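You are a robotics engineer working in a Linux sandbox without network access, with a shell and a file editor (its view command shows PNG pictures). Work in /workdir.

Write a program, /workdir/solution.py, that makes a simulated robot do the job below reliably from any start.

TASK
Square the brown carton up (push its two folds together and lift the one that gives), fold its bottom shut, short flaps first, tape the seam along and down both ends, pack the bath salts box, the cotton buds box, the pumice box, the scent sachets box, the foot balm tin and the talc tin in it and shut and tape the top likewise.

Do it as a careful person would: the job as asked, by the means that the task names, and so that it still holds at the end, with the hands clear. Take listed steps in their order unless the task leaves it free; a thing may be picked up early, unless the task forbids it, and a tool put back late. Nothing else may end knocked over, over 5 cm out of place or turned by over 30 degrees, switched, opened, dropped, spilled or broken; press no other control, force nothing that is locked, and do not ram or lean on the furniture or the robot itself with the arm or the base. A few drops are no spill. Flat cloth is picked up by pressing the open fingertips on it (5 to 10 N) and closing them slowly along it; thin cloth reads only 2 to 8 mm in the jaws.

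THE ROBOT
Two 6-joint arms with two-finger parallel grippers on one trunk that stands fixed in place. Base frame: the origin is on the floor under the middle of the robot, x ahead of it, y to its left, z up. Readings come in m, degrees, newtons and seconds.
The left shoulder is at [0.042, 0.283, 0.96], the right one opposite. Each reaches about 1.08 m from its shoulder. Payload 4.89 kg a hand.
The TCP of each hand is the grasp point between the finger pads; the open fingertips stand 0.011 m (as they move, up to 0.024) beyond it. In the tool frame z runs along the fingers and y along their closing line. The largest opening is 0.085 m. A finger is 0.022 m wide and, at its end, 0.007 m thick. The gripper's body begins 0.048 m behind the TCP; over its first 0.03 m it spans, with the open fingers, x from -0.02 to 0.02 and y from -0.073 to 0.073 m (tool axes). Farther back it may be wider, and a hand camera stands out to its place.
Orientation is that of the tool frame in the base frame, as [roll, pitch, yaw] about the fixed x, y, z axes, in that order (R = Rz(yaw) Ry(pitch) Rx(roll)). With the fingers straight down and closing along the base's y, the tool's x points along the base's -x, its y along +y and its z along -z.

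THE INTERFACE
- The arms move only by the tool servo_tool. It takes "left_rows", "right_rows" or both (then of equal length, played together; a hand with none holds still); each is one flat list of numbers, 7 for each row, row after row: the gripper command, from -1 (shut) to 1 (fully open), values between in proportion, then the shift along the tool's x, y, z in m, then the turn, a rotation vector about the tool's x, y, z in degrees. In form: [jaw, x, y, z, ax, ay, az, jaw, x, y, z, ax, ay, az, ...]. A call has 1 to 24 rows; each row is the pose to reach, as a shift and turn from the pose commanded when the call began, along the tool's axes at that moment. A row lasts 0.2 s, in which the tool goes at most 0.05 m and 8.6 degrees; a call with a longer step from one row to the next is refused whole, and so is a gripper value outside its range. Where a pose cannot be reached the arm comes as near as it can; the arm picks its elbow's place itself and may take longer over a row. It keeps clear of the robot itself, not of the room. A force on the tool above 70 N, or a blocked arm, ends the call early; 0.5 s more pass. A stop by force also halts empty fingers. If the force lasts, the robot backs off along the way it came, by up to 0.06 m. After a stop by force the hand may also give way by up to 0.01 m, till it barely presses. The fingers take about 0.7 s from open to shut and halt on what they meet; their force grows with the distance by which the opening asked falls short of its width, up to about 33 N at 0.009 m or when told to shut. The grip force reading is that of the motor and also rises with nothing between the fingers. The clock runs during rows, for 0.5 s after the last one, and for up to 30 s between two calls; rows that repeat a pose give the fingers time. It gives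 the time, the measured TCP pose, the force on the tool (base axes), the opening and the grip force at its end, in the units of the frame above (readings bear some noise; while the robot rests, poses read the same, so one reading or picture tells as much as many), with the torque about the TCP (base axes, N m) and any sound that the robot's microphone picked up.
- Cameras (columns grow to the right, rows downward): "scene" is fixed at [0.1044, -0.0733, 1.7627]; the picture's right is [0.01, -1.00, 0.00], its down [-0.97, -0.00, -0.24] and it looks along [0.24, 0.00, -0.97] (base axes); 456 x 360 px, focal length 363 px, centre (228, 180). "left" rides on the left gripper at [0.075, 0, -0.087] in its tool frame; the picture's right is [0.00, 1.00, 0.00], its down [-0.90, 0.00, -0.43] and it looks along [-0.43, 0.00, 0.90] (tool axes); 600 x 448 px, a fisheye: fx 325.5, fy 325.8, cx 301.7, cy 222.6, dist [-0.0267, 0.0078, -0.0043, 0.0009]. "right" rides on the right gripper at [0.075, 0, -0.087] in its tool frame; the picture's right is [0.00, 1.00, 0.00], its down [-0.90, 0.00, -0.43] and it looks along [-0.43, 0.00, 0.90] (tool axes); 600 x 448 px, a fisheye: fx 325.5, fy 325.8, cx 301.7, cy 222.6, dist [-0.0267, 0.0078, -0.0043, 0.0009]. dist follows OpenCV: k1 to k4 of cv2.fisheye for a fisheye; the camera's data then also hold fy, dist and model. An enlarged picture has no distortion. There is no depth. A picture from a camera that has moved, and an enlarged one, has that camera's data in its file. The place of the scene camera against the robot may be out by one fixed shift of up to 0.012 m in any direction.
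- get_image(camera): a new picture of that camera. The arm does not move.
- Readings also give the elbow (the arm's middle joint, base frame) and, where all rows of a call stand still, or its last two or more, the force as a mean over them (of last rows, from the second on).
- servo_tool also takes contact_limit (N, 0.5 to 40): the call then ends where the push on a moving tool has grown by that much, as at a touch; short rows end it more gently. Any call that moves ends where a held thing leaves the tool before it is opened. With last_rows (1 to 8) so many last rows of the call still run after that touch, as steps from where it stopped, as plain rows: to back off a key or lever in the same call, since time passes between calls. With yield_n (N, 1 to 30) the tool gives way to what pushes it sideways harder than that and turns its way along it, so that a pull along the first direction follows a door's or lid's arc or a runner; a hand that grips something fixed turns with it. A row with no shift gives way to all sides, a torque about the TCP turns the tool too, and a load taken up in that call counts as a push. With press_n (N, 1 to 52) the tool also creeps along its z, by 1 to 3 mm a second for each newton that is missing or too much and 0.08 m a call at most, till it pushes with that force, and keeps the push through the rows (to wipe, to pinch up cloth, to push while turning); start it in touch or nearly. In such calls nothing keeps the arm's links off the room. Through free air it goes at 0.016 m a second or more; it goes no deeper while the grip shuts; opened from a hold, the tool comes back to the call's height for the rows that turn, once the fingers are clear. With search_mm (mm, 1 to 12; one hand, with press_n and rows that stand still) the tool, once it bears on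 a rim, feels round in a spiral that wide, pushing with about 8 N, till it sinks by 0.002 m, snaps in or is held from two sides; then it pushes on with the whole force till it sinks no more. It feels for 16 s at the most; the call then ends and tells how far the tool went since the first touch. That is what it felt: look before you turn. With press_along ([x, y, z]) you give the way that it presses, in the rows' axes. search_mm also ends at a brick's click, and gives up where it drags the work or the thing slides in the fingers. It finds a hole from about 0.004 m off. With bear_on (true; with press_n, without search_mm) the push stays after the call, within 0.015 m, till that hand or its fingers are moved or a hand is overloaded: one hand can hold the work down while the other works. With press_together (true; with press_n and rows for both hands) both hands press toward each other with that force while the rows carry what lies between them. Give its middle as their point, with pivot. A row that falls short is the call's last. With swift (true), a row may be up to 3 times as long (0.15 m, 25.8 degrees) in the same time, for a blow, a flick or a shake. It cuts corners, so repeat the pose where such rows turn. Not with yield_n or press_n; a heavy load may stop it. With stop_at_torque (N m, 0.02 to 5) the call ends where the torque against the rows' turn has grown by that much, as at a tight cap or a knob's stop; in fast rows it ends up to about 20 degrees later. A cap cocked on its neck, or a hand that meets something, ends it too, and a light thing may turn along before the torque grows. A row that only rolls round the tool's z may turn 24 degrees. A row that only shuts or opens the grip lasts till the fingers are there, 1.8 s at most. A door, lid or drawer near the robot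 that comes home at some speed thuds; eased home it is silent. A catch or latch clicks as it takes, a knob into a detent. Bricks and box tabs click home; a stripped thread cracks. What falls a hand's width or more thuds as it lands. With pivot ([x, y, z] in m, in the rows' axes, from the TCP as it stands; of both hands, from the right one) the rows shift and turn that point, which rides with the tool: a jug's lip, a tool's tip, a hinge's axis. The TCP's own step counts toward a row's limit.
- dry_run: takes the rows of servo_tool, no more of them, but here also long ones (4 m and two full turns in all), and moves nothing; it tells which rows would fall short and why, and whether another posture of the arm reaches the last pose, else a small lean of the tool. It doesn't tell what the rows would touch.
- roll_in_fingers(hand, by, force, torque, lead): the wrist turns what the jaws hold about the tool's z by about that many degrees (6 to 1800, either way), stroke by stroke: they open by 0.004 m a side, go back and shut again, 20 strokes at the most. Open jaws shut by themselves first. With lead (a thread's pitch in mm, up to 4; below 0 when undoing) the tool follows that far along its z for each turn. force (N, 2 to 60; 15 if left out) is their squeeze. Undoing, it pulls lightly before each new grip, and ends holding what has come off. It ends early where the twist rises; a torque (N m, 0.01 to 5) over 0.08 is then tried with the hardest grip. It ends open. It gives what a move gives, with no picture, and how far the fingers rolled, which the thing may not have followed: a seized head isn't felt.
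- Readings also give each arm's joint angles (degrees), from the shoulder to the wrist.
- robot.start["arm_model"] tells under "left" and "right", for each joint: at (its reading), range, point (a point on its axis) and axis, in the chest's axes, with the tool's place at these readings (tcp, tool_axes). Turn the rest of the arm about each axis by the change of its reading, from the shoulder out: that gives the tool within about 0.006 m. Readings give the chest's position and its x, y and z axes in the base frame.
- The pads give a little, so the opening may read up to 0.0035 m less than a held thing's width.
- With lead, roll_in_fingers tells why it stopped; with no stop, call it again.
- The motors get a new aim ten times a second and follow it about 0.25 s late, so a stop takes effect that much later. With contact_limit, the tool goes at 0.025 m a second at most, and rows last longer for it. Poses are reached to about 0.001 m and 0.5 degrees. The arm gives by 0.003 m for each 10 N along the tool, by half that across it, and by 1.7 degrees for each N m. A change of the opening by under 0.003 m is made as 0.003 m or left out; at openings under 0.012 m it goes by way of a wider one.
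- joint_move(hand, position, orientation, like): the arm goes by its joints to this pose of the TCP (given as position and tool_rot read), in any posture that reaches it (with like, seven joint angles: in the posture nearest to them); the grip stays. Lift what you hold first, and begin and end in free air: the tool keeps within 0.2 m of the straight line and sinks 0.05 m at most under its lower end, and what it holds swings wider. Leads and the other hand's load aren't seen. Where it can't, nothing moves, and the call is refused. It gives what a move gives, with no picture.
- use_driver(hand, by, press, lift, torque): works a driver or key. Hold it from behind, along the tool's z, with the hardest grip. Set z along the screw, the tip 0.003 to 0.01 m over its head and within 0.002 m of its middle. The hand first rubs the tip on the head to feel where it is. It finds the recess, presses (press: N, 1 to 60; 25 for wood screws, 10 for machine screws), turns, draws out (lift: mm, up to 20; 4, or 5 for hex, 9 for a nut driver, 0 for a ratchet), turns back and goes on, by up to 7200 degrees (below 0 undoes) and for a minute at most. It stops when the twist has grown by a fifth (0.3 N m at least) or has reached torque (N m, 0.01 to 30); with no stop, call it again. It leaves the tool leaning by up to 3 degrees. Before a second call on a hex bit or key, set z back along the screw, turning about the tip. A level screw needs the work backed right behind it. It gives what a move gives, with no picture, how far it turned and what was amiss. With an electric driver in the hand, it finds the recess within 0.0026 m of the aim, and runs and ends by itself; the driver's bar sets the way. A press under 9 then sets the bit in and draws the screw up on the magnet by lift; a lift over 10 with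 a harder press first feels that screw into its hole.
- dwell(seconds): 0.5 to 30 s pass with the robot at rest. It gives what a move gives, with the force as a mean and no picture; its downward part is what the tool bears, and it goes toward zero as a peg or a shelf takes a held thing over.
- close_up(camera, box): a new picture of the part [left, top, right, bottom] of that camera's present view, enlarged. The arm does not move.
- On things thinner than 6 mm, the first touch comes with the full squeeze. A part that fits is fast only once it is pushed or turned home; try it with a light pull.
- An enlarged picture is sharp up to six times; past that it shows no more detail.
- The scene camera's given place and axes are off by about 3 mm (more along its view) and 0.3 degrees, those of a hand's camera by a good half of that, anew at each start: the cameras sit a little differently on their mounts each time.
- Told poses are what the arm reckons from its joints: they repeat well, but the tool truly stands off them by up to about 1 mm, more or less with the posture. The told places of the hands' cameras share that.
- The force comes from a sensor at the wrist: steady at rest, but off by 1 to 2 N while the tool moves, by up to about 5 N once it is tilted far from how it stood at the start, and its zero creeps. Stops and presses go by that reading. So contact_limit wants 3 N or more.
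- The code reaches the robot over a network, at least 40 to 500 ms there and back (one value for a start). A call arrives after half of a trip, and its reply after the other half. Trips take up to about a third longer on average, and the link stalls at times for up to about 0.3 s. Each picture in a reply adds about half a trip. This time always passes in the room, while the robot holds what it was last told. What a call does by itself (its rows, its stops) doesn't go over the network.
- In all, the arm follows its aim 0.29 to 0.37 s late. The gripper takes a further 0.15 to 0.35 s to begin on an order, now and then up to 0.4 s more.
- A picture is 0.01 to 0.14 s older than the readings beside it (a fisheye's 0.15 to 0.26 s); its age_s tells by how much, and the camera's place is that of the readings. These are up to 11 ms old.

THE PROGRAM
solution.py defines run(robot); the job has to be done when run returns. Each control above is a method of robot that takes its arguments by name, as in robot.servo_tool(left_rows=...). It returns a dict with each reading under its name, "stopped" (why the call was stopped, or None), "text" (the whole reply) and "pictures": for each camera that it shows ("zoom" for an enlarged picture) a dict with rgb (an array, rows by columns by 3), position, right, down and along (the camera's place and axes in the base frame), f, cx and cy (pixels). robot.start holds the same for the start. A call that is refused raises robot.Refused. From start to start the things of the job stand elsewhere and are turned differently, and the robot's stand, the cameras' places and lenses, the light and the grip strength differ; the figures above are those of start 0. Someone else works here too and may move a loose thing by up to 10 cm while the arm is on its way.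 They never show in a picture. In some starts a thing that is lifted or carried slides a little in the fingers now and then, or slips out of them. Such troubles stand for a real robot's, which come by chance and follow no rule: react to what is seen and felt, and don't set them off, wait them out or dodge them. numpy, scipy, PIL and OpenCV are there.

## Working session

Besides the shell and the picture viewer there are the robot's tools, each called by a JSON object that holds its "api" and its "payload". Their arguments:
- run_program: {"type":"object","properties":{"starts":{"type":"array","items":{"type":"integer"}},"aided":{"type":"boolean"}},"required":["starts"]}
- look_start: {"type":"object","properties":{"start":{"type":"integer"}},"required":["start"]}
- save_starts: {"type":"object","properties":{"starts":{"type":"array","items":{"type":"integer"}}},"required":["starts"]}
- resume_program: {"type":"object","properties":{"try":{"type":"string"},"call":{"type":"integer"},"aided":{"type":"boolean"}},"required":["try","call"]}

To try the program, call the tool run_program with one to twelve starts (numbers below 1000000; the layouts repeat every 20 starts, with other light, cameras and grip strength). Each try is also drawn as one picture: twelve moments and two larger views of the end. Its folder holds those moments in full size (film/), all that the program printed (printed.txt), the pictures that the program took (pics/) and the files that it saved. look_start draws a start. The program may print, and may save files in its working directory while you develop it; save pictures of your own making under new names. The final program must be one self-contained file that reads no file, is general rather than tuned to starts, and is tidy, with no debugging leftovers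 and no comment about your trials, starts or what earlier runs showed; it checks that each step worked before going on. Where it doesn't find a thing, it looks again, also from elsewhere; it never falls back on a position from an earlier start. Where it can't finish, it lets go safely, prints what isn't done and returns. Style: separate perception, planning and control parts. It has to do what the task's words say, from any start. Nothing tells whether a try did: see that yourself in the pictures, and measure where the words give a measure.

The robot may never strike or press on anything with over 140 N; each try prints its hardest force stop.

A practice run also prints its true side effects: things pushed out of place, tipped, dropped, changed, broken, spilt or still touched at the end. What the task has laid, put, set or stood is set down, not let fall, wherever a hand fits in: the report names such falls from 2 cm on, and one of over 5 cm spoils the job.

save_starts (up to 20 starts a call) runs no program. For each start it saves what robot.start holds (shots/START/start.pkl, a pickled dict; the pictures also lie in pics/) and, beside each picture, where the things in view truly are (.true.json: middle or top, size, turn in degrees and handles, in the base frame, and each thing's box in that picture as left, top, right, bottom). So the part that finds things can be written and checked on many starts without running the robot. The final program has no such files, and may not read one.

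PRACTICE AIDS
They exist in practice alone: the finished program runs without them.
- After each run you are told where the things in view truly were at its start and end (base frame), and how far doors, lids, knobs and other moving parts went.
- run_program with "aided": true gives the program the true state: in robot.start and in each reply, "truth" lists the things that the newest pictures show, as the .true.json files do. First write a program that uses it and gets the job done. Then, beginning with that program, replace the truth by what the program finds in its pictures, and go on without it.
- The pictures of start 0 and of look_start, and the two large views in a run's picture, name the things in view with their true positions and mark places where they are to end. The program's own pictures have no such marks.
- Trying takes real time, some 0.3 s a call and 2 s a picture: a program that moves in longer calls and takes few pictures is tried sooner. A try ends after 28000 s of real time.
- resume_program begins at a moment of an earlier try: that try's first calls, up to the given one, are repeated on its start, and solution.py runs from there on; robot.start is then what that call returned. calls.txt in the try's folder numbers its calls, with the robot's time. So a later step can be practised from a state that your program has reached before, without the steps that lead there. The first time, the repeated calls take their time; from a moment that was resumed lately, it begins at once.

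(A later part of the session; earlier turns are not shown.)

```bash
cd /workdir && cat src/s4_arm.py src/s5_moves.py
```

```text
# ======================================================================================
# Planning: the arms and what they must keep clear of
# ======================================================================================

SIDE = {"left": 1.0, "right": -1.0}
SHOULDER = {hand: np.array([0.06, 0.42 * side, 0.96]) for hand, side in SIDE.items()}
UPPER_ARM, FOREARM, WRIST_OFFSET, WRIST, HAND_LENGTH = 0.425, 0.3922, 0.1337, 0.100, 0.242
JOINT_LOW = np.array([-165.0, -90, 12, -62, -168, -172])
JOINT_HIGH = np.array([165.0, 108, 160, 269, 168, 172])
LEAST_SWING = 10        # nearer to zero the wrist locks
MOST_OPEN = 0.085
LINK_MARGIN = 0.008     # the robot halts by itself before its links meet
TRUNK = [Box(pose((-0.12, 0, 0.4)), np.array([0.3, 0.7, 0.405])),       # deck
         Box(pose((-0.063, 0, 1.3)), np.array([0.035, 0.035, 0.5])),    # mast
         Box(pose((0, 0, 1.8)), np.array([0.2, 0.2, 0.1]))]             # scene camera


def finger_length(opening):
    """How far the fingertips stand beyond the TCP."""
    return np.interp(opening, [0, 0.0425, 0.051, 0.06, 0.073, MOST_OPEN], [0.0235, 0.0215, 0.0206, 0.0187, 0.0155, 0.011])


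def forward(hand, joints):
    """Tool poses for rows of six joint angles, the links as (start, end, radius, balls), and a box round the upper arm."""
    side = SIDE[hand]
    pan, lift, elbow, pitch, swing, roll = np.moveaxis(joints, -1, 0)[..., None]
    out, across = X * cos(pan) - side * Y * sin(pan), Y * cos(pan) + side * X * sin(pan)
    upper, fore, wrist = (out * sin(a) + Z * cos(a) for a in (lift, lift + elbow, lift + elbow - pitch + 90))
    inward = -side * across
    shoulder = SHOULDER[hand] + 0 * out
    knee = shoulder + UPPER_ARM * upper
    wrist1 = knee + FOREARM * fore
    wrist2 = wrist1 + WRIST_OFFSET * inward
    wrist3 = wrist2 + WRIST * wrist
    z = inward * cos(swing) + np.cross(across, wrist) * sin(swing)
    x = side * np.cross(z, wrist) * sin(roll) - wrist * cos(roll)
    links = (
        (shoulder, shoulder + 0.158 * inward, 0.06, 5),
        (shoulder + 0.138 * inward, shoulder + 0.138 * inward + 0.4 * upper, 0.05, 12),
        (knee + 0.027 * inward, knee + 0.147 * inward, 0.055, 4),
        (knee + 0.007 * inward + 0.01 * fore, wrist1 + 0.007 * inward, 0.039, 14),
        (wrist1 - 0.013 * inward, wrist1 + 0.127 * inward, 0.041, 6),
        (wrist2 - 0.01 * wrist, wrist2 + 0.11 * wrist, 0.041, 5),
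        (wrist3 - 0.02 * z, wrist3 + 0.06 * z, 0.041, 4),
    )
    hull = pose((shoulder + knee) / 2 + 0.144 * inward, np.stack([upper, inward, np.cross(upper, inward)], -1))
    return pose(wrist3 + HAND_LENGTH * z, np.stack([x, np.cross(z, x), z], -1)), links, Box(hull, np.array([0.245, 0.086, 0.072]))


def inverse(hand, tools, bend=1):
    """Joint angles for tool poses, with the elbow up and the wrist bent either way; NaN if out of reach."""
    side, x, z = SIDE[hand], tools[..., :3, 0], tools[..., :3, 2]

    def dot(a, b):
        return (a * b).sum(-1)

    centre = tools[..., :3, 3] - HAND_LENGTH * z - SHOULDER[hand]
    with np.errstate(invalid="ignore", divide="ignore"):
        heading = np.arctan2(centre[..., 1], centre[..., 0])
        heading = heading + side * np.arcsin(WRIST_OFFSET / np.linalg.norm(centre[..., :2], axis=-1))
        out = X * np.cos(heading)[..., None] + Y * np.sin(heading)[..., None]
        across = np.cross(Z, out)
        wrist = np.expand_dims(bend, -1) * unit(np.cross(z, across))
        reach, rise = dot(centre - WRIST * wrist, out), (centre - WRIST * wrist)[..., 2]
        elbow = np.arccos((reach ** 2 + rise ** 2 - UPPER_ARM ** 2 - FOREARM ** 2) / (2 * UPPER_ARM * FOREARM))
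        lift = np.arctan2(reach, rise) - np.arctan2(FOREARM * np.sin(elbow), UPPER_ARM + FOREARM * np.cos(elbow))
        pitch = lift + elbow + np.pi / 2 - np.arctan2(dot(wrist, out), wrist[..., 2])
        swing = bend * np.arccos(-side * dot(across, z))
        roll = np.arctan2(side * dot(np.cross(z, wrist), x), -dot(wrist, x))
        joints = np.degrees(np.stack([-side * heading, lift, elbow, pitch, swing, roll], -1))
        joints[..., 3] = (joints[..., 3] + 76.5) % 360 - 76.5
    return joints


def joint_room(joints):
    """What is left before a joint meets its limit; a degree counts as two millimetres."""
    return 0.002 * np.nan_to_num(np.minimum(joints - JOINT_LOW, JOINT_HIGH - joints).min(-1), nan=-90)


@lru_cache(maxsize=None)
def hand_balls(opening):
    """Balls (x, y, z, radius in tool axes) that cover a hand; the last twelve are its fingers."""
    half, tip = opening / 2, finger_length(opening)
    knuckle = np.array([np.interp(opening, [0, 0.05], [0.054, 0.061]),
                        np.interp(opening, [0, 0.05, MOST_OPEN], [-0.066, -0.079, -0.089])])
    link = np.linspace(knuckle, (half + 0.023, tip - 0.051), 3)
    balls = [(0, 0, -0.16, 0.039), (0, 0, -0.125, 0.039), (0.08, 0, -0.1, 0.021), (0.052, 0, -0.117, 0.01),
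             (-0.04, 0, -0.095, 0.018), (-0.04, 0, -0.112, 0.018), (0, 0.02, -0.078, 0.021), (0, -0.02, -0.078, 0.021)]
    balls += [(x, side * y, z, 0.008) for x in (-0.008, 0.008) for side in (1, -1) for y, z in link]
    balls += [(x, side * (half + y), tip - back, r) for x in (-0.005, 0.005) for side in (1, -1)
              for y, back, r in ((0.0065, 0.034, 0.007), (0.0065, 0.019, 0.007), (0.004, 0.005, 0.005))]
    return np.array(balls)


def carried(frames, balls):
    points = apply(frames, balls[..., :3])
    return np.concatenate([points, np.broadcast_to(balls[..., 3:], points.shape[:-1] + (1,))], -1)


def box_gap(balls, boxes):
    """Least gap between a set of balls and some boxes, for each row of balls."""
    gap = np.full(balls.shape[:-2], np.inf)
    for box in boxes:
        over = np.abs(apply(np.linalg.inv(box.frame), balls[..., :3])) - box.half
        distance = np.linalg.norm(np.maximum(over, 0), axis=-1) + np.minimum(over.max(-1), 0)
        gap = np.minimum(gap, (distance - balls[..., 3]).min(-1, initial=np.inf))
    return gap


def ball_gap(first, second):
    """Least gap between two sets of balls, for each row of them."""
    first, second = np.float32(first), np.float32(second)
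    a, b = first[..., :3], second[..., :3]
    square = (a * a).sum(-1)[..., None] + (b * b).sum(-1)[..., None, :] - 2 * a @ np.swapaxes(b, -1, -2)
    return (np.sqrt(np.maximum(square, 0)) - first[..., 3:] - second[..., None, :, 3]).min((-1, -2))


class Arm:
    """One arm in a number of postures, as balls. A load is given as balls in the tool's axes."""

    def __init__(self, hand, joints, openings, load=None):
        tools, links, self.hull = forward(hand, np.nan_to_num(joints))
        self.joints, self.tools = joints, tools
        self.links = np.concatenate([
            np.insert(np.moveaxis(np.linspace(start, end, count), 0, -2), 3, radius + LINK_MARGIN, -1)
            for start, end, radius, count in links], -2)
        self.end = carried(tools, np.array([hand_balls(round(opening, 3)) for opening in np.ravel(openings).tolist()]))
        self.body = np.concatenate([self.links, self.end[:, :-12]], -2)
        if load is not None:
            self.end = np.concatenate([self.end, carried(tools, load)], -2)
        self.balls = np.concatenate([self.links, self.end], -2)
        self.wide = carried(tools, hand_balls(MOST_OPEN))

    def gap(self, other):
        """The robot itself takes its fingers for open and its upper arms for boxes."""
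        gaps = [ball_gap(self.balls, other.balls)]
        for one, two in ((self, other), (other, self)):
            gaps += [ball_gap(one.wide, two.links), box_gap(one.links[:, 17:], [two.hull]), box_gap(one.wide, [two.hull]) - LINK_MARGIN]
        return np.minimum.reduce(gaps)

    def own_room(self):
        """Clearance from its joints' limits, from itself and from the trunk."""
        return np.minimum.reduce([
            joint_room(self.joints),
            ball_gap(self.end, self.links[:, :35]) + LINK_MARGIN,
            ball_gap(self.links[:, 35:], self.links[:, :13]),
            box_gap(self.balls[:, 17:], TRUNK)])


def level_room(balls):
    """Clearance from the level of the board."""
    return (balls[..., 2] - balls[..., 3]).min(-1) - BOARD_Z


def behind(board, frames):
    """The space behind the board, where the leaflet leans. It is left alone, but for where a thing stands in it."""
    places = [y for frame in frames for x, y in [(np.linalg.inv(board) @ frame)[:2, 3]] if x > BOARD_HALF[0] - 0.1 * (y > 0.2)]
    ends = np.array([max([-0.46] + [y + 0.06 for y in places if y < 0]), min([0.46] + [y - 0.1 for y in places if y > 0.2])])
    middle, half = board @ pose(ends.mean() * Y), np.ptp(ends) / 2
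    return [Box(middle @ pose((0.2425, 0, 0.1245)) @ turned(Y, 27) @ pose(0.04 * X), np.array([0.04, half, 0.149])),
            Box(middle @ pose((0.38, 0, 0.122)), np.array([0.07, half, 0.135]))]


# ======================================================================================
# Planning: the hand poses of each step, in the frame of the thing worked on
# ======================================================================================

Key = namedtuple("Key", "tool opening")

# One way to do a step. phases is a list of lists of rows; a row gives a Key for one hand or both.
# bends tells for each hand which way its wrist is bent, load what the left hand holds.
Option = namedtuple("Option", "phases bends style load", defaults=(None, None))
UNBENT = {"left": 1, "right": 1}


def fingertips(point, back, camera_side, opening):
    """The hand with the middle of its fingertips at point, its wrist toward back."""
    z = -unit(back)
    x = unit(camera_side - z * (camera_side @ z))
    return Key(pose(point - z * finger_length(opening), np.column_stack([x, np.cross(z, x), z])), opening)


def leaning(out, angle):
    """The upright leant toward a level direction, and that direction dipped by as much."""
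    return Z * cos(angle) + out * sin(angle), out * cos(angle) - Z * sin(angle)


def moved(key, shift=0 * Z, opening=None):
    return Key(pose(shift) @ key.tool, key.opening if opening is None else opening)


def raised(row, height):
    return {hand: moved(key, height * Z) for hand, key in row.items()}


def within(frame, rows):
    return [{hand: Key(frame @ key.tool, key.opening) for hand, key in row.items()} for row in rows]


# ---- The flat carton

CREASE = np.array([HALF_WIDTH - HALF_LENGTH, 0, CARD])      # between the two lower panels

# The angles of the long and the short lower panel to the board, and the squeeze on each fold.
# The creases spring back, so the carton is bent well past square.
SQUARING = stages((0, 2, 0, 0.0035), (4, 10, 0, 0.003), (6, 22, 0, 0.001), (4, 30, 5, 0.001), (5, 33, 20, 0.001),
                  (7, 35, 40, 0.001), (4, 38, 52, 0.001), (6, 42, 68, 0.001), (6, 45, 85, 0.001), (2, 46, 89, 0.001))
LOWERING = stages((0, 46, 89, 0.001), (7, 38, 70, 0.001), (9, 20, 70, 0.001), (7, 6, 72, 0.001), (2, 3, 66, 0))


def drag_options(shift):
    """One hand pressed on the flat carton slides it: ready, touch, slide, leave."""
    options = []
    for hand, camera in product(HANDS, (X, -X)):
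        start = fingertips(CREASE + 2 * CARD * Z, Z, camera, 0.051)
        keys = moved(start, 0.04 * Z), start, moved(start, shift), moved(start, shift + 0.04 * Z)
        options.append(Option([[{hand: key}] for key in keys], {hand: 1}))
    return options


def squaring_option(hands):
    """The first hand takes the fold that gives: ready, beside, push, lift, lower, leave."""
    def row(long_angle, short_angle, squeeze):
        giving = CREASE + 2 * HALF_LENGTH * (X * cos(long_angle) + Z * sin(long_angle))
        other = CREASE + 2 * HALF_WIDTH * (Z * sin(short_angle) - X * cos(short_angle))
        outward = unit(giving - other) * (CARD * sin((long_angle + short_angle) / 2) - squeeze)
        keys = []
        for fold, end, angle, below in ((giving + outward, X, short_angle, 0.0025), (other - outward, -X, long_angle, 0.0015)):
            back, out = leaning(end, max(0.0, angle - 70))
            keys.append(fingertips(fold + 0.011 * out - below * back, back, out, 0.051))
        return dict(zip(hands, keys))

    beside, lowered = row(0.3, 0, -0.011), row(*LOWERING[-1])
    leave = [{hand: moved(lowered[hand], (out, 0, up)) for hand, (out, up) in zip(hands, shifts)}
             for shifts in (((0.015, 0), (-0.04, 0)), ((0.015, 0.06), (-0.06, 0.01)), ((0.015, 0.15), (-0.06, 0.06)))]
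    return Option([[raised(beside, 0.06)], [beside], [row(0.3, 0, SQUARING[0][2])],
                   [row(*values) for values in SQUARING], [row(*values) for values in LOWERING], leave], UNBENT)


# ---- Carrying and turning the carton

def carrying(start, end, share, lift=0.0):
    """The carton's frame on its way between two resting places, which may lie a quarter roll apart."""
    first, last, roll = start.frame(), end.frame(), end.roll - start.roll
    frame = blend(first, last, share)
    if roll:
        frame[2, 3] = BOARD_Z + start.height() * cos(90 * share) + end.height() * sin(90 * share)
    return pose(lift * Z) @ frame @ turned(X, roll * share)


Clasp = namedtuple("Clasp", "roll lean camera bend")


def clasp(hand, style, gap):
    """A hand's fingertips on the middle of its end wall, in the carton's frame."""
    out = -SIDE[hand] * X
    back, under = (turned(X, style.roll)[:3, :3] @ way for way in leaning(out, style.lean))
    return fingertips(out * (HALF_LENGTH + CARD + gap) + 0.011 * under, back, style.camera * under, 0.055)


def clasp_option(styles, roll=0):
    """In the frame of a carton that has been rolled since it was clasped: ready, beside, in touch."""
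    def row(gap):
        return within(turned(X, roll), [{hand: clasp(hand, style, gap) for hand, style in styles.items()}])[0]

    return Option([[raised(row(0.035), 0.05)], [row(0.03)], [row(0)]], {hand: style.bend for hand, style in styles.items()}, styles)


def carry_option(start, end, styles, squeeze=0.0025, count=2):
    """In the base frame: ready, beside, clasp, carry in a number of rows, set down, let go, leave."""
    def at(share, lift=0.0):
        return within(carrying(start, end, share, lift), [{hand: clasp(hand, style, -squeeze) for hand, style in styles.items()}])

    first, last = clasp_option(styles), clasp_option(styles, end.roll - start.roll)
    carry = [at(share, 0.006)[0] for share in np.linspace(0, 1, count + 1)]
    return first._replace(phases=[within(start.frame(), phase) for phase in first.phases[:2]] + [at(0), carry, at(1)]
                          + [within(end.frame(), phase) for phase in last.phases[1::-1]])


def clasp_styles(carton, roll, hand):
    """The ways in which a hand can clasp the carton, clear of its flaps, to roll it by some angle."""
    walls = carried(np.linalg.inv(carton.frame()), surface(carton.faces()))
    styles = [Clasp(tilt - roll / 2, lean, camera, bend) for bend in (1, -1) for tilt in (0, -15, 15, -30, 30, -45, 45)
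              for lean, camera in ((38, 1), (48, -1), (28, 1), (55, 1), (65, -1))]
    return [style for style in styles if ball_gap(carried(clasp(hand, style, 0).tool, hand_balls(0.055)[:-12]), walls) > 0.006]


# ---- The flaps. These poses are given in the carton's mouth frame.

def flap_axes(out, angle):
    """The direction from a flap's crease to its edge, and that of its outer face."""
    return leaning(out, -angle)


def short_flaps_option(skew, deepest):
    """Both hands square the carton by its short flaps and fold them: ready, beside, fold, leave."""
    def row(angle, gap=0.0, turn=0.0):
        keys = {}
        for hand in HANDS:
            end = -SIDE[hand] * X
            out = turned(Z, turn)[:3, :3] @ end
            (along, normal), (back, side) = flap_axes(out, angle), leaning(out, 25)
            point = end * HALF_LENGTH - SHORT_DROP * Z + 0.062 * along + normal * (CARD / 2 + gap + 0.011 * abs(side @ normal))
            keys[hand] = fingertips(point, back, side, 0.0595)
        return keys

    fold = stages((0, 0, 0.01, skew), (2, 0, 0, skew), (3, 3, 0, skew), (4, 6, 0, 0), (round(deepest / 5), deepest, 0, 0))
    leave = [row(angle) for angle in np.arange(deepest, 55, -10)] + [raised(row(55, 0.01), 0.06)]
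    return Option([[raised(row(0, 0.025, skew), 0.05)], [row(0, 0.025, skew)], [row(*values) for values in fold], leave], UNBENT)


def long_flaps_option(pincher, first, keep_camera, push_camera, bend):
    """One hand keeps the short flaps down while the other folds a long flap by its end; the first
    then pushes the second long flap and presses both: ready, keep, pinch, fold, cross over, push,
    let go, press, leave. Its fingers barely span the short flaps, so they catch one after the other.
    """
    keeper, end = HANDS[pincher == "left"], -SIDE[pincher] * X

    def keep(height, shift=0.0, lean=0):
        point = -0.022 * first * Y + height * Z - shift * end
        return {keeper: fingertips(point, leaning(-end, lean)[0], keep_camera * Y, MOST_OPEN)}

    def pinch(angle, away=0.0, opening=0.0):
        along, normal = flap_axes(first * Y, angle)
        back = along * cos(60) + end * sin(60)
        centre = first * HALF_WIDTH * Y + normal * CARD / 2 + 0.061 * along + 0.103 * end + away * back
        return {pincher: fingertips(centre - finger_length(opening) * back, back, end, opening)}

    def push(angle, gap=0.0, up=0.0):
        along, normal = flap_axes(-first * Y, angle)
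        point = -first * (HALF_WIDTH - 0.02) * Y + 0.055 * along + normal * (CARD + gap) + up * Z - 0.01 * end
        return {keeper: fingertips(point, Z, push_camera * X, 0.04)}

    above, over = keep(0.1)[keeper], push(0, 0.015, 0.045)[keeper]
    cross = [{keeper: Key(blend(above.tool, over.tool, share), over.opening)} for share in (0.5, 1)]
    return Option([
        [{**keep(0.1, 0.007, 16), **pinch(0, 0.07, 0.04)}],
        [{**keep(0.06, 0.007, 16), **pinch(0, 0, 0.04)}, keep(0.028, 0.007, 16), keep(0.026, -0.006, 16), keep(0.012, -0.004), keep(-0.007)],
        [pinch(0)],
        [pinch(angle) for angle in range(5, 71, 5)],
        [keep(0.1)] + cross + [push(0, 0.015)],
        [push(0, 0.007)] + [push(angle) for angle in range(0, 71, 5)],
        [pinch(70, 0, 0.013)] * 3 + [pinch(70, 0.07, 0.013)],
        [push(angle) for angle in (75, 80, 85, 88, 90)],
        [push(90, 0, 0.08)]], {pincher: bend, keeper: 1}, (pincher, keeper))


LONG_FLAPS_OPTIONS = [long_flaps_option(*style) for style in product(HANDS, *[(1, -1)] * 4)]


# ---- The tape. Strokes run from the right hand's end to the left hand's; these poses are given in
# the mouth frame turned round, so that x runs with the stroke.

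STROKE = turned(Z, 180)
STROKE_BEND, GUN_TIP = -1, 65
WALL_AT, TOP_AT = HALF_LENGTH + CARD + ROLLER_RADIUS, CARD + ROLLER_RADIUS    # the roller's middle in touch
LEG, WALL_TOP, TOP_START, HAND_OVER, TOP_END = 0.056, -0.014, -0.099, -0.055, 0.107
START_SLOPE, TOP_SLOPE, LATE_SLOPE, END_SLOPE = 48, 63, 75, 159
GIVE_ALONG, GIVE_ACROSS = 0.0003, 0.002    # m/N at the roller, along and across its line to the grip
GUN_BALLS = np.array([(x, GUN_GRIP[1], 0, 0.017) for x in np.linspace(-0.14, -0.04, 5)]
                     + [(*(GUN_ROLL + 0.028 * (X * cos(a) + Y * sin(a))), 0.032) for a in range(0, 360, 60)]
                     + [(0.1, -0.03, 0, 0.03), (0.128, -0.04, 0, 0.029)])

# The roller's way: along, height, slope. Round a corner it goes clear, as it would catch in the creases.
FIRST_WALL = stages((0, -WALL_AT, -LEG, START_SLOPE), (2, -WALL_AT, -0.005, START_SLOPE))
FIRST_CORNER = stages((0, -WALL_AT - 0.004, -0.003, START_SLOPE), (2, -WALL_AT - 0.003, 0.012, 54), (2, 0.005 - WALL_AT, 0.021, 60),
                      (2, TOP_START, TOP_AT + 0.007, TOP_SLOPE))
EARLY_SEAM = stages((0, TOP_START, TOP_AT, TOP_SLOPE), (2, HAND_OVER, TOP_AT, TOP_SLOPE))
LATE_SEAM = stages((0, HAND_OVER, TOP_AT, TOP_SLOPE), (6, 0.092, TOP_AT, 74), (1, TOP_END, TOP_AT, LATE_SLOPE))
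SECOND_CORNER = stages((0, 0.109, TOP_AT + 0.004, 78), (4, 0.121, TOP_AT + 0.002, 105), (4, WALL_AT + 0.006, 0.005, 130),
                       (4, WALL_AT + 0.006, WALL_TOP, END_SLOPE))
SECOND_WALL = stages((0, WALL_AT, WALL_TOP, END_SLOPE), (2, WALL_AT, -LEG, END_SLOPE))
TEARING = stages((0, WALL_AT + 0.005, -LEG, END_SLOPE), (4, WALL_AT + 0.03, -LEG, 135), (5, WALL_AT + 0.08, 0.03, 125))


def gun_in_hand(lean):
    """The gun's frame in the axes of a hand that took its handle, leaning toward the handle's end."""
    back, side = leaning(-X, lean)
    return np.linalg.inv(fingertips(GUN_GRIP - finger_length(0) * back, back, side, 0).tool)


def gun_options(in_hand, tip=GUN_TIP):
    """In the gun's frame: ready, at the handle, tipped, lifted.

    The pads cannot hold the gun level by its handle, so it is tipped on its rim before it leaves the board.
    """
    def row(opening, height=0.0, share=0.0, yaw=0, back=0.0):
        frame = placed(*(GUN_GRIP - share * back * X), share * yaw) @ turned(X, -share * tip) @ pose(-GUN_GRIP)
        height += max(0.0, -GUN_LEVEL - apply(frame, [GUN_RIM])[0, 2])
        return {"left": Key(pose(height * Z) @ frame @ np.linalg.inv(in_hand), opening)}

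    ways = [(0, 0), (25, 0), (25, 0.06), (50, 0), (50, 0.06), (25, 0.11), (50, 0.09), (70, 0.06), (50, 0.15), (-40, 0), (100, 0), (-80, 0)]
    return [Option([[row(0.055, 0.07)], [row(0.055)], [row(0.0, 0.0, share, *way) for share in np.linspace(0, 1, 16)],
                    [row(0.0, 0.07, 1, *way)]], {"left": bend}, None, carried(in_hand, GUN_BALLS)) for bend in (1, -1) for way in ways]


def upending_options():
    """For a gun that lies upside down, in its frame: ready, at the handle, tipped till it stands on its edge, leave."""
    def mirrored(row):
        return {"left": Key(np.diag([1, 1, -1, 1]) @ row["left"].tool @ np.diag([1, -1, 1, 1]), row["left"].opening)}

    options = []
    for option in (option for lean in (0, 17) for option in gun_options(gun_in_hand(lean), 78)):
        ready, at, tip, _ = option.phases
        free = tip[-1]["left"]._replace(opening=0.06)
        leave = [{"left": moved(free, shift)} for shift in (0 * Z, -0.05 * free.tool[:3, 2], 0.08 * (Z - free.tool[:3, 2]))]
        options.append(Option([[mirrored(row) for row in phase] for phase in (ready, at, tip, leave)], option.bends))
    return options


def gun_axes(slope):
    """slope is the angle by which the gun points below the direction of the stroke."""
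    return np.column_stack([X * cos(slope) - Z * sin(slope), -X * sin(slope) - Z * cos(slope), Y])


def rolling(in_hand, along, height, slope, push=0 * Z):
    """The left hand with the gun's roller at a place on the seam's plane, pushing with a force."""
    gun = pose(X * along + Z * height, gun_axes(slope)) @ pose(-GUN_ROLLER)
    return {"left": Key(pose(gun_give(slope) @ push) @ gun @ np.linalg.inv(in_hand), 0.0)}


def gun_give(slope):
    """How far the hand must go past the touch for each newton of push."""
    lever = gun_axes(slope) @ unit(GUN_ROLLER - GUN_GRIP)
    return GIVE_ACROSS * np.eye(3) + (GIVE_ALONG - GIVE_ACROSS) * np.outer(lever, lever)


def holding(along, across, heading, lean, camera, opening):
    """The right hand with the lowest edges of its fingertips on the shut flaps."""
    back, side = leaning(X * cos(heading) + Y * sin(heading), lean)
    return fingertips(np.array([along, across, CARD]) - 0.011 * side, back, camera * side, opening)


def taping_parts(in_hand):
    """Options for the gun's whole way, for the hand that holds both flaps down at first, and for
    the hand that holds the carton from beside the tape once that keeps them shut.
    """
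    def gun(*places):
        return [rolling(in_hand, *place) for place in places]

    def helped(keys, rows):
        clear = [key for key in keys if box_gap(carried(key.tool, hand_balls(key.opening)[:-12]), [shut]) > 0.008]
        return [Option([[{**rows[0], "right": moved(key, 0.07 * Z)}], [{"right": moved(key, -0.007 * Z)}]] + [[row] for row in rows[1:]],
                       {"left": STROKE_BEND, "right": bend}, key, load) for key in clear for bend in (1, -1)]

    load, shut = carried(in_hand, GUN_BALLS), Box(pose(-0.1 * Z), np.array([HALF_LENGTH + CARD, HALF_WIDTH + CARD, 0.1 + CARD]))
    before = gun((-WALL_AT - 0.03, -LEG, START_SLOPE), *FIRST_CORNER[::2], EARLY_SEAM[-1])
    after = before[-1:] + gun(LATE_SEAM[3], *SECOND_CORNER[::4], TEARING[0], TEARING[-1])
    holders = [holding(along + 0.04 * sin(heading), 0, heading, lean, camera, 0.082)
               for heading, along, lean, camera in product((0, -25, -45, -135), (0.06, 0.095), (0, 20, 35), (1, -1))]
    braces = [holding(along, -0.067, heading, lean, camera, 0.013)
              for along, heading, lean, camera in product((-0.04, 0.03), (-60, -90, -120), (35, 50, 65), (1, -1))]
    return ([Option([[row] for row in before + after], {"left": STROKE_BEND}, None, load)],
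            helped(holders, before), helped(braces, after))


# ---- The goods

HOVER = 0.01        # from this height a thing is set down by touch
Slot = namedtuple("Slot", "side place entry level")


def good_balls(name):
    length, width, height = GOODS[name].size
    return np.array([(x * (length - height) / 2, y * (width - height) / 2, height / 2, 0.7 * height) for x in (1, -1) for y in (1, -1)])


def good_grip(name, lean, camera):
    """A hand round a good's width, in the good's frame."""
    _, width, height = GOODS[name].size
    back, side = leaning(X, lean)
    return fingertips((height - 0.022 + 0.007 * abs(sin(lean))) * Z, back, camera * side, width)


def pick_option(hand, grip, yaw, spare):
    """In the good's frame, with the fingers wider than it by spare: ready, round it, lifted."""
    key = Key(turned(Z, yaw) @ grip.tool, grip.opening + spare)
    return Option([[{hand: moved(key, height * Z)}] for height in (0.07, 0, 0.07)], {hand: 1}, grip)


def slot(name, packed):
    """Where a good goes after those packed so far.

    The first two stacks stand against the end walls, and the way in keeps off these.
    """
    order = list(dict.fromkeys(GOODS[each].stack for each in (*packed, name)))
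    lengths = [max(good.size[0] for good in GOODS.values() if good.stack == stack) for stack in order]
    index = order.index(GOODS[name].stack)
    side = (-1, 1, 0)[index]
    place = side * (HALF_LENGTH - lengths[index] / 2) if side else (lengths[0] - lengths[1]) / 2
    level = sum(GOODS[each].size[2] for each in packed if GOODS[each].stack == GOODS[name].stack)
    return Slot(side, place, place - side * (0.015 if len(order) < 3 else 0.006), CARD - HALF_HEIGHT + level)


def place_options(name, hand, packed):
    """In the carton's frame: ready, low, over its place, leave."""
    walls = [Box(pose(side * (half + 0.05) * axis + FLAP / 2 * Z), (0.15, 0.15, HALF_HEIGHT + FLAP / 2) - 0.1 * axis)
             for side in (1, -1) for half, axis in ((HALF_LENGTH - 0.002, X), (HALF_WIDTH, Y))]
    _, place, entry, level = slot(name, packed)
    low, top = level + HOVER, HALF_HEIGHT + FLAP + 0.03
    options = []
    for lean, camera in product(range(-36, 37, 12), (1, -1)):
        grip = good_grip(name, lean, camera)
        keys = [moved(grip, (x, 0, z)) for x, z in ((entry, top), (entry, low), (place, low), (place, top))]
        way = np.linspace(keys[3].tool, moved(keys[2], -HOVER * Z).tool, 6)
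        if box_gap(carried(way, hand_balls(0.055)), walls).min() > 0.004:
            options.append(Option([[{hand: key}] for key in keys], {hand: 1}, grip))
    return options


# ---- Things that have fallen

def toppling_options(name, frame):
    """In the base frame, a fingertip lays down a thing that stands on its side: ready, beside, push, leave."""
    if name == GUN:
        middle, thickness, height = GUN_ROLL, 2 * GUN_LEVEL, 0.033
    else:
        thickness = GOODS[name].size[2]
        middle, height = thickness / 2 * Z, np.abs(frame[2, :3]) @ GOODS[name].size / 2 - 0.009
    way, options = -frame[:3, 2], []
    for hand, camera in product(HANDS, (np.cross(Z, way), np.cross(way, Z))):
        touch = fingertips(apply(frame, [middle])[0] + height * Z - (thickness / 2 + 0.007) * way, Z, camera, 0.0)
        shifts = 0.06 * Z - 0.015 * way, -0.015 * way, thickness * way, thickness * way + 0.06 * Z
        options.append(Option([[{hand: moved(touch, shift)}] for shift in shifts], {hand: 1}))
    return options
```

```bash
cd /workdir && cat src/s6_plan.py src/s7_rig.py
```

```text
# ======================================================================================
# Planning: choosing among options, places and routes
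# ======================================================================================

PLENTY, ENOUGH = 0.025, 0.008      # clearances


class Setback(Exception):
    """Something did not go as planned."""


class OutOfReach(Setback):
    """An arm could not take a pose."""


def samples(option):
    """The keys of each hand at up to three rows of each phase."""
    state, rows = {}, []
    for phase in option.phases:
        chosen = np.linspace(-1, len(phase) - 1, 4)[1:].round().clip(0)
        for index, row in enumerate(phase):
            state = {**state, **row}
            rows += [state] * (index in chosen)
    return {hand: [row[hand] for row in rows] for hand in option.bends}


def clearance(frames, options, boxes, own=None):
    """The least clearance of options (columns) that are carried out in some frames (rows).

    own is the box of the thing worked on, in those frames; the arms must keep off it, the hands not.
    """
    keys, load = [samples(option) for option in options], options[0].load
    room, joints, openings = np.full(len(frames) * len(options), PLENTY), {}, {}
    for hand in options[0].bends:
        tools = np.asarray(frames)[:, None, None] @ np.array([[key.tool for key in each[hand]] for each in keys])
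        angles = inverse(hand, tools, np.array([[option.bends[hand]] for option in options])).reshape(len(room), -1, 6)
        leap = np.nan_to_num(np.abs(np.diff(angles, axis=1))).max((1, 2), initial=0)
        swing = np.nan_to_num(np.abs(angles[..., 4])).min(-1)
        room = np.minimum.reduce([room, joint_room(angles).min(-1), 0.002 * (swing - LEAST_SWING), 0.002 * (140 - leap)])
        joints[hand] = angles
        openings[hand] = np.tile([[key.opening for key in each[hand]] for each in keys], (len(frames), 1))
    frames = np.repeat(frames, len(options), 0)
    for row in range(angles.shape[1]):
        alive = np.flatnonzero(room > 0)
        for part in (alive[first:first + 500] for first in range(0, len(alive), 500)):
            arms = [Arm(hand, joints[hand][part, row], openings[hand][part, row], load if hand == "left" else None) for hand in joints]
            gaps = [arms[0].gap(arms[1])] if len(arms) > 1 else []
            for arm in arms:
                gaps += [arm.own_room(), level_room(arm.body), box_gap(arm.balls[:, 17:], boxes)]
                gaps += [box_gap(arm.links[:, 17:], [Box(frames[part] @ own.frame, own.half)])] if own else []
            room[part] = np.minimum.reduce([room[part]] + gaps)
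    return room.reshape(-1, len(options))


def choose(frame, options, boxes, own=None):
    """The first option with ample clearance, or else that with the most, and its clearance."""
    room = np.concatenate([clearance([frame], list(alike), boxes, own)[0] for _, alike in groupby(options, lambda o: set(o.bends))])
    best = np.argmax(np.minimum(room, 2 * ENOUGH))
    return options[best], room[best]


# A step is a list of parts, each a list of options, in a frame that lies at offset from the carton's middle.
Step = namedtuple("Step", "offset parts boxes")
MOUTH = pose(HALF_HEIGHT * Z)


def solid(offset):
    """The carton with its flaps up, in the frame of a step."""
    return Box(np.linalg.inv(offset), np.array([HALF_LENGTH, HALF_WIDTH, HALF_HEIGHT + 0.03]))


def step_room(cartons, step):
    if not cartons:
        return np.zeros(0)
    frames = np.array([carton.frame() @ step.offset for carton in cartons])
    room = np.minimum(box_gap(np.array([surface(carton.faces()) for carton in cartons]), step.boxes), PLENTY)
    for options in step.parts:
        alive = np.flatnonzero(room > 0)
        if len(alive):
            room[alive] = np.minimum(room[alive], clearance(frames[alive], options, step.boxes, solid(step.offset)).max(-1))
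    return room


def spots(carton, board, boxes):
    """The carton at those places on the board where it stands clear of other things."""
    found = []
    for frame in around(board, np.arange(-0.09, 0.061, 0.03), np.arange(-0.12, 0.161, 0.04), range(-140, -59, 10)):
        spot = carton._replace(x=frame[0, 3], y=frame[1, 3], yaw=yaw_of(frame))
        balls = surface(spot.faces())
        foot = apply(np.linalg.inv(board), balls[balls[:, 2] < BOARD_Z + 0.01, :3])
        if (np.abs(foot[:, :2]) < BOARD_HALF).all() and box_gap(balls, boxes) > 0.015:
            found.append(spot)
    return found


def merit_of(room):
    return np.maximum(room, 0) + np.clip(room, 0, ENOUGH) + ENOUGH * (room > 0)


def plan_carry(start, end, steps, board, boxes, least=-np.inf):
    """Where and how to carry the carton, so that it lies as end does and the coming steps have room.

    The first step must get more clearance than least. Gives the plan's worth, the place and each hand's clasp.
    """
    roll, styles = end.roll - start.roll, {}
    for hand in HANDS:
        options = [clasp_option({hand: style}) for style in clasp_styles(start, roll, hand)]
        styles[hand] = [option.style for option, room in zip(options, clearance([start.frame()], options, boxes)[0]) if room > 0]
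    places = spots(end, board, boxes) if all(styles.values()) else []
    arrival = step_room(places, Step(pose(), [[clasp_option(style, roll) for style in each] for each in styles.values()], boxes))
    score = np.array([-np.dot(apart(start.frame(), place.frame()), (0.004, 0.00002)) for place in places])
    score, room = np.where(arrival > 0, score, -np.inf), np.where(arrival > 0, PLENTY, -PLENTY)
    for index, step in enumerate(steps):
        alive = np.flatnonzero(room > 0)
        room[alive] = np.minimum(room[alive], step_room([places[i] for i in alive], step))
        score += 0.7 ** index * merit_of(room) - np.where((room <= least) & (index == 0), np.inf, 0)
    best, walls = (-np.inf, None, None), carried(np.linalg.inv(start.frame()), surface(start.faces()))
    hopes = score + 4 * np.minimum(arrival - 1.5 * ENOUGH, 0)
    for index in np.argsort(-hopes)[:40]:
        way = np.array([carrying(start, places[index], share) for share in (0.25, 0.5, 0.75)])
        if hopes[index] > best[0] and box_gap(carried(way, walls), boxes).min() > 0.004:
            chosen, room = plan_clasp(start, places[index], styles, boxes)
            worth = score[index] + 4 * min(room - 1.5 * ENOUGH, 0)
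            if room > 0 and worth > best[0]:
                best = worth, places[index], chosen
    return best


def plan_clasp(start, end, styles, boxes):
    chosen = {}
    for hand in HANDS:
        chosen.update(choose(pose(), [carry_option(start, end, style) for style in styles[hand]], boxes)[0].style)
    return chosen, clearance([pose()], [carry_option(start, end, chosen)], boxes)[0, 0]


def plan_drag(flat, option, board, boxes):
    """The shift, in the flat carton's frame, that gives the hands room to square it."""
    shifts = grid((0.09, 0.06), 0.01).reshape(-1, 3)
    frames, balls = flat @ pose(shifts, np.tile(np.eye(3), (len(shifts), 1, 1))), surface(FLAT_FACES)
    over = (np.abs(apply(np.linalg.inv(board) @ frames, balls[:, :3])[..., :2]) - BOARD_HALF).max((1, 2))
    room = np.minimum(clearance(frames, [option], boxes)[:, 0], box_gap(carried(frames, balls), boxes))
    worth = np.minimum(room, ENOUGH + 0.004) - 0.02 * np.linalg.norm(shifts, axis=-1) - 0.2 * np.maximum(over, 0)
    return shifts[np.argmax(worth)]


def plan_gun_grip(gun, boxes):
    """The gun's frame in a hand that takes it as upright as the arm's reach allows."""
    grips = [gun_in_hand(lean) for lean in (0, 8, 14, 17, 20)]
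    return grips[np.argmax([min(choose(gun, gun_options(grip), boxes)[1], ENOUGH) for grip in grips])]


def plan_packing(name, good, carton, packed, boxes):
    """The options for picking a good and for placing it, with one grip, and their clearance."""
    ways, plans = list(product(range(0, 360, 20 if GOODS[name].round else 180), (0.02, 0.014, 0.009))), []
    for hand in HANDS:
        places = place_options(name, hand, packed)
        for place, place_room in zip(places, clearance([carton.frame()], places, boxes, solid(pose()))[0]):
            picks = [pick_option(hand, place.style, *way) for way in ways]
            for pick, (_, spare), room in zip(picks, ways, clearance([good], picks, boxes + [carton.box()])[0]):
                effort = span(first_joints(pick, good)[hand], first_joints(place, carton.frame())[hand]) + 3 * pick.style.tool[2, 2]
                room = min(room, place_room, spare / 2)
                plans.append((room - 0.001 * np.nan_to_num(effort), pick, place, room))
    return max(plans, key=lambda plan: plan[0])[1:]


def first_joints(option, frame):
    return {hand: inverse(hand, frame @ key.tool, option.bends[hand]) for hand, key in option.phases[0][0].items()}


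# ---- Viewpoints

CAMERA_IN_HAND = np.array([0.075, 0, -0.087])
CLEAR_SIGHT = turned(Y, -11)       # along its z the hand's camera looks past the fingers
SWEEP = np.array([0.012, 0.012, 0.010, 0.006, 0.005, 0.003])      # how far a degree of each joint moves the arm


def span(first, second):
    return np.linalg.norm((first - second) * SWEEP, axis=-1)


def viewpoint(hand, joints, target, facing, distance, used, boxes, other):
    """Joint angles near the given ones from which a hand sees a face at target, and not along used directions."""
    views = [(-back, turned(Z, heading)[:3, :3] @ side)
             for heading, lean in product(range(0, 360, 30), (15, 30, 45))
             for back in [leaning(X * cos(heading) + Y * sin(heading), lean)[0]] for side in (X, Y, -X, -Y)]
    sight, side = np.moveaxis(views, 1, 0)
    side = unit(side - sight * (side * sight).sum(-1, keepdims=True))
    tools = pose(target - distance * sight, np.stack([side, np.cross(sight, side), sight], -1)) @ CLEAR_SIGHT.T @ pose(-CAMERA_IN_HAND)
    angles, sight = np.concatenate([inverse(hand, tools, bend) for bend in (1, -1)]), np.tile(sight, (2, 1))
    arm = Arm(hand, angles, MOST_OPEN)
    room = np.minimum.reduce([arm.own_room(), box_gap(arm.balls, boxes), arm.gap(other)])
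    likeness = np.max(sight @ np.reshape(list(used) + [0 * Z], (-1, 3)).T, -1)
    cost = np.nan_to_num(span(angles, joints)) + 100 * np.maximum(PLENTY - room, 0)
    cost += 10 * np.maximum(likeness - cos(50), 0) + 10 * np.maximum(sight @ facing + cos(55), 0)
    cost[np.nan_to_num(np.abs(angles[:, 4])) < 2 * LEAST_SWING] = np.inf
    return angles[np.argmin(cost)], sight[np.argmin(cost)]


# ---- Routes

class Router:
    """Finds a free way between two postures of both arms, each given as 2 x 6 joint angles.

    With on_edge, the left hand stays near level, as the gun in it must. With a board, loads stay over it.
    """

    def __init__(self, start, goal, openings, loads, on_edge, boxes, board=None):
        self.ends, self.boxes, self.board = np.array([start, goal]), boxes, board
        self.openings, self.loads, self.on_edge = openings, loads, on_edge
        if not np.isfinite(self.ends).all():
            raise Setback("a pose is out of the arms' reach")
        self.at_ends, self.wanted = self.gaps(self.ends), PLENTY

    def gaps(self, postures):
        arms = [Arm(hand, postures[:, i], self.openings[hand], self.loads[hand]) for i, hand in enumerate(HANDS)]
        gaps = [gap for arm in arms for gap in (arm.own_room(), box_gap(arm.balls, self.boxes), level_room(arm.balls))]
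        if self.on_edge:
            gaps[0] = np.minimum(gaps[0], PLENTY + 0.3 * (cos(GUN_TIP - 3) - np.abs(arms[0].tools[:, 2, 2])))
        for i, load in enumerate(self.loads[hand] for hand in HANDS):
            if load is not None and self.board is not None:
                middle = apply(np.linalg.inv(self.board) @ arms[i].tools, load[:, :3]).mean(1)
                gaps[3 * i + 2] = np.minimum(gaps[3 * i + 2], 0.3 * (BOARD_HALF + 0.015 - np.abs(middle[:, :2])).min(-1))
        return np.column_stack(gaps + [arms[0].gap(arms[1])])

    def free(self, postures):
        """Near the ends, hardly more clearance is asked for than there is at the ends themselves."""
        away = span(postures[:, None], self.ends)
        away = np.concatenate([np.repeat(away, 3, -1), away.max(-1, keepdims=True)], -1)
        return (self.gaps(postures) > np.minimum(self.wanted, (self.at_ends - 0.003 + 5 * self.wanted * away).min(1))).all(-1)

    @staticmethod
    def line(first, second, step=0.02):
        return np.linspace(first, second, int(span(first, second).max() / step) + 2)[1:]

    def advance(self, first, second):
        """The farthest free posture on the line toward second, and whether that is second itself."""
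        line = self.line(first, second)
        count = np.argmin(np.append(self.free(line), False))
        return (second, True) if count == len(line) else (line[count - 2] if count > 1 else first, False)

    def route(self):
        """Grow a tree of ways from either end till they meet; then cut the corners."""
        random, trees = np.random.default_rng(0), [[[end]] for end in self.ends]
        spread = np.array([1, 1, 1, 2, 2, 2]) * (span(*self.ends) > 0)[:, None]
        target = self.ends[0]
        for attempt in range(1500):
            self.wanted, chains = np.interp(attempt, (100, 600), (PLENTY, ENOUGH)), []
            for tree in trees if attempt % 2 == 0 else trees[::-1]:
                chain = min(tree, key=lambda known: span(known[-1], target).sum())
                target, met = self.advance(chain[-1], target)
                chains.append(chain + [target])
                tree.append(chains[-1])
            if met:
                first, second = chains[::1 - 2 * (attempt % 2)]
                return self.shortened(first + second[::-1], random)
            target = self.ends[0] + random.random() * (self.ends[1] - self.ends[0])
            target = np.clip(target + random.normal(size=(2, 6)) * spread * random.uniform(3, 35), JOINT_LOW, JOINT_HIGH)
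        if self.board is None:
            raise Setback("there is no free way for the arms")
        return Router(*self.ends, self.openings, self.loads, self.on_edge, self.boxes).route()

    def shortened(self, corners, random):
        path = np.concatenate([corners[:1]] + [self.line(*pair) for pair in zip(corners, corners[1:])])
        for _ in range(40 * (len(corners) > 5)):
            first, last = np.sort(random.integers(-len(path) // 4, len(path) * 5 // 4, 2).clip(0, len(path) - 1))
            line = self.line(path[first], path[last])
            if len(line) < last - first and self.free(line).all():
                path = np.concatenate([path[:first + 1], line, path[last + 1:]])
        return path


# ======================================================================================
# Control: the robot
# ======================================================================================

ROW_SHIFT, ROW_TURN, ROWS_A_CALL = 0.04, 8.0, 24
PARKED = np.array([-30.0, -15, 80, 65, 90, -30])       # joint angles: high up, beside the work


class Rig:
    """The robot's controls in terms of keys, with its latest readings."""

    def __init__(self, robot):
        self.robot, self.reading = robot, robot.start
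        self.loads, self.on_edge = dict.fromkeys(HANDS), False
        self.aim = {hand: Key(self.tool(hand), self.opening(hand)) for hand in HANDS}

    def tool(self, hand):
        return pose(self.reading[hand + "_position"], Rotation.from_euler("xyz", self.reading[hand + "_tool_rot"], degrees=True).as_matrix())

    def joints(self, hand):
        return np.delete(self.reading[hand + "_joint angles"], 2)

    def force(self, hand):
        return np.array(self.reading[hand + "_ft_force"])

    def opening(self, hand):
        return min(self.reading[hand + "_opening"], MOST_OPEN)

    def holds(self, hand):
        return self.reading[hand + "_grasp_force"] > 6 and self.opening(hand) > 0.012

    def arm(self, hand):
        return Arm(hand, self.joints(hand)[None], self.opening(hand), self.loads[hand])

    def free_share(self, hand, shift):
        """How much of a shift a hand can make before its arm comes too near to the other."""
        shares = np.linspace(0, 1, 11)
        tools = np.array([pose(share * shift) for share in shares]) @ self.tool(hand)
        joints = inverse(hand, tools, np.sign(self.joints(hand)[4]))
        gaps = Arm(hand, joints, self.opening(hand), self.loads[hand]).gap(self.arm(HANDS[hand == "left"]))
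        return shares[np.argmin(np.append(gaps >= min(gaps[0], 0) - 0.002, False)) - 1]

    def settle(self, *hands):
        """Take the poses as read for the commanded ones."""
        for hand in hands:
            self.aim[hand] = Key(self.tool(hand), self.aim[hand].opening)

    def send(self, rows, **limits):
        """One call. Gives why it ended early, if so."""
        numbers = {hand + "_rows": [float(value) for row in rows for value in (
            2 * row[hand].opening / MOST_OPEN - 1, *np.concatenate(difference(self.aim[hand].tool, row[hand].tool)))] for hand in rows[0]}
        self.reading = self.robot.servo_tool(**numbers, **limits)
        self.aim.update(rows[-1])
        stop = self.reading["stopped"] or ("out of reach" if "hand out of reach" in self.reading["text"] else None)
        if stop:
            self.settle(*HANDS)
        return stop

    def paced(self, rows, step, rest):
        """Fill in rows so that none is longer than step, and add some at rest."""
        state = {hand: self.aim[hand] for hand in HANDS if any(hand in row for row in rows)}
        filled = []
        for row in rows:
            row = {**state, **row}
            count = max(max(np.divide(apart(state[hand].tool, row[hand].tool), (step, ROW_TURN))) for hand in row)
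            filled += [{hand: Key(blend(state[hand].tool, row[hand].tool, share), row[hand].opening) for hand in row}
                       for share in np.linspace(0, 1, int(count) + 2)[1:]]
            state = row
        return filled + [state] * rest

    def play(self, rows, step=ROW_SHIFT, rest=0, touch=None):
        """Go through rows. With touch, end where the hands meet that force, and tell if they did."""
        limits = {"contact_limit": touch} if touch else {}
        waiting = self.paced(rows, step, rest)
        while waiting:
            sent, waiting = waiting[:ROWS_A_CALL], waiting[ROWS_A_CALL:]
            stop = self.send(sent, **limits)
            if not stop:
                continue
            lost = re.search(r"row (\d+) \((\w+) hand\): the held thing left", stop)
            if lost and self.loads[lost[2]] is None:        # a hand that only pressed on something left it
                waiting = self.paced(sent[int(lost[1]) - 1:] + waiting, step, 0)
            elif touch and "changed" in stop:
                return True
            else:
                raise (OutOfReach if "out of reach" in self.reading["text"] else Setback)(stop)
        return False

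    def grip(self, hand, opening):
        self.play([{hand: moved(self.aim[hand], opening=opening)}], rest=3)

    def bear(self, hand, force):
        """Press down with a hand and leave it pressing; force is as the wrist reads it."""
        along = (self.aim[hand].tool[:3, :3].T @ -Z).tolist()
        self.send([{hand: self.aim[hand]}] * 12, press_n=float(force), press_along=along, bear_on=True)
        self.settle(hand)

    def back_off(self, hand, shift):
        """Take a hand out of touch; empty fingers open a little as they go."""
        self.settle(hand)
        opening = min(self.aim[hand].opening + 0.005 * (self.loads[hand] is None), MOST_OPEN)
        self.play([{hand: moved(self.aim[hand], opening=opening)}] * 2 + [{hand: moved(self.aim[hand], shift, opening)}], step=0.02, rest=2)
        self.settle(hand)

    def travel(self, goals, boxes, openings=None, board=None):
        """Go through free air to joint angles; a hand that holds something keeps its grip."""
        openings = {hand: key.opening if self.loads[hand] is not None else (openings or {}).get(hand, key.opening)
                    for hand, key in self.aim.items()}
        widths = {hand: max(openings[hand], self.opening(hand)) for hand in HANDS}
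        for _ in range(5):
            start = np.array([self.joints(hand) for hand in HANDS])
            goal = np.array([goals.get(hand, self.joints(hand)) for hand in HANDS])
            path = Router(start, goal, widths, self.loads, self.on_edge, boxes, board).route()
            if self.follow(path, {hand: openings[hand] for hand in goals}):
                return self.settle(*goals)
        raise Setback("the arms do not follow their route")

    def follow(self, path, openings):
        """Run along a path of postures; tell whether the joints kept to it."""
        tools = {hand: forward(hand, path[:, HANDS.index(hand)])[0] for hand in openings}
        marks = [0]
        for index in range(1, len(path)):
            beyond = min(index + 1, len(path) - 1)
            lengths = [np.divide(apart(way[marks[-1]], way[beyond]), (ROW_SHIFT, ROW_TURN)).max() for way in tools.values()]
            if index == beyond or max(lengths + [span(path[marks[-1]], path[beyond]).max() / 0.08]) > 1:
                marks.append(index)
        # A wrist may miss its way through the straight posture, so a call ends soon after that.
        crossed = 3 + np.flatnonzero(np.diff(np.sign(path[marks, :, 4]), axis=0).any(-1))
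        for part in (leg[first:first + ROWS_A_CALL - 4] for leg in np.split(marks[1:], crossed)
                     for first in range(0, len(leg), ROWS_A_CALL - 4)):
            rows = [{hand: Key(tools[hand][index], openings[hand]) for hand in tools} for index in part]
            try:
                self.play(rows, step=1.2 * ROW_SHIFT, rest=2 * (part[-1] == marks[-1]))
            except OutOfReach:
                return False
            if span(path[part[-1]], [self.joints(hand) for hand in HANDS]).max() > 0.06:
                return False
        return True

    def picture(self, camera):
        return self.robot.get_image(camera=camera)["pictures"][camera]

    def view(self, camera, board):
        return View(self.picture(camera), np.concatenate([self.arm(hand).balls[0] for hand in HANDS]), board)


class Roller:
    """Guides the roller of the held gun by feel. Places are given as along, height and slope in a stroke's frame."""

    def __init__(self, rig, frame, in_hand):
        self.rig, self.frame, self.in_hand = rig, frame, in_hand
        self.offset = 0 * Z     # how far the faces lie from where they were thought to be
        self.free = None        # what the wrist reads just off the face

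    def go(self, places, push=0 * Z, rest=0, touch=15):
        rows = within(self.frame @ pose(self.offset), [rolling(self.in_hand, *place, push) for place in places])
        if self.rig.play(rows, 0.01, rest, touch):
            raise Setback("the roller catches")
        if self.rig.opening("left") > HANDLE_WIDTH + 0.003:
            raise Setback("the gun turns in the fingers")

    def land(self, place, push):
        """Come up to a face, not quite in touch."""
        self.offset = self.offset - 0.006 * unit(push)
        self.go([place], rest=3)
        self.free, self.offset = self.rig.force("left"), self.offset + 0.003 * unit(push)

    def press(self, places, push):
        """Roll along a face, setting the push right at each place."""
        way, force = unit(push), np.linalg.norm(push)
        for place in places:
            for _ in range(8):
                self.go([place], push, rest=3)
                missing = force - (self.free - self.rig.force("left")) @ self.frame[:3, :3] @ way
                pried = self.rig.opening("left") > HANDLE_WIDTH + 0.0007
                if -2 < missing < 1.2 + pried:
                    break
                self.offset = self.offset + way * np.clip(missing * way @ gun_give(place[2]) @ way, -0.003, 0.003)
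            else:
                raise Setback("the roller does not meet the carton")
```

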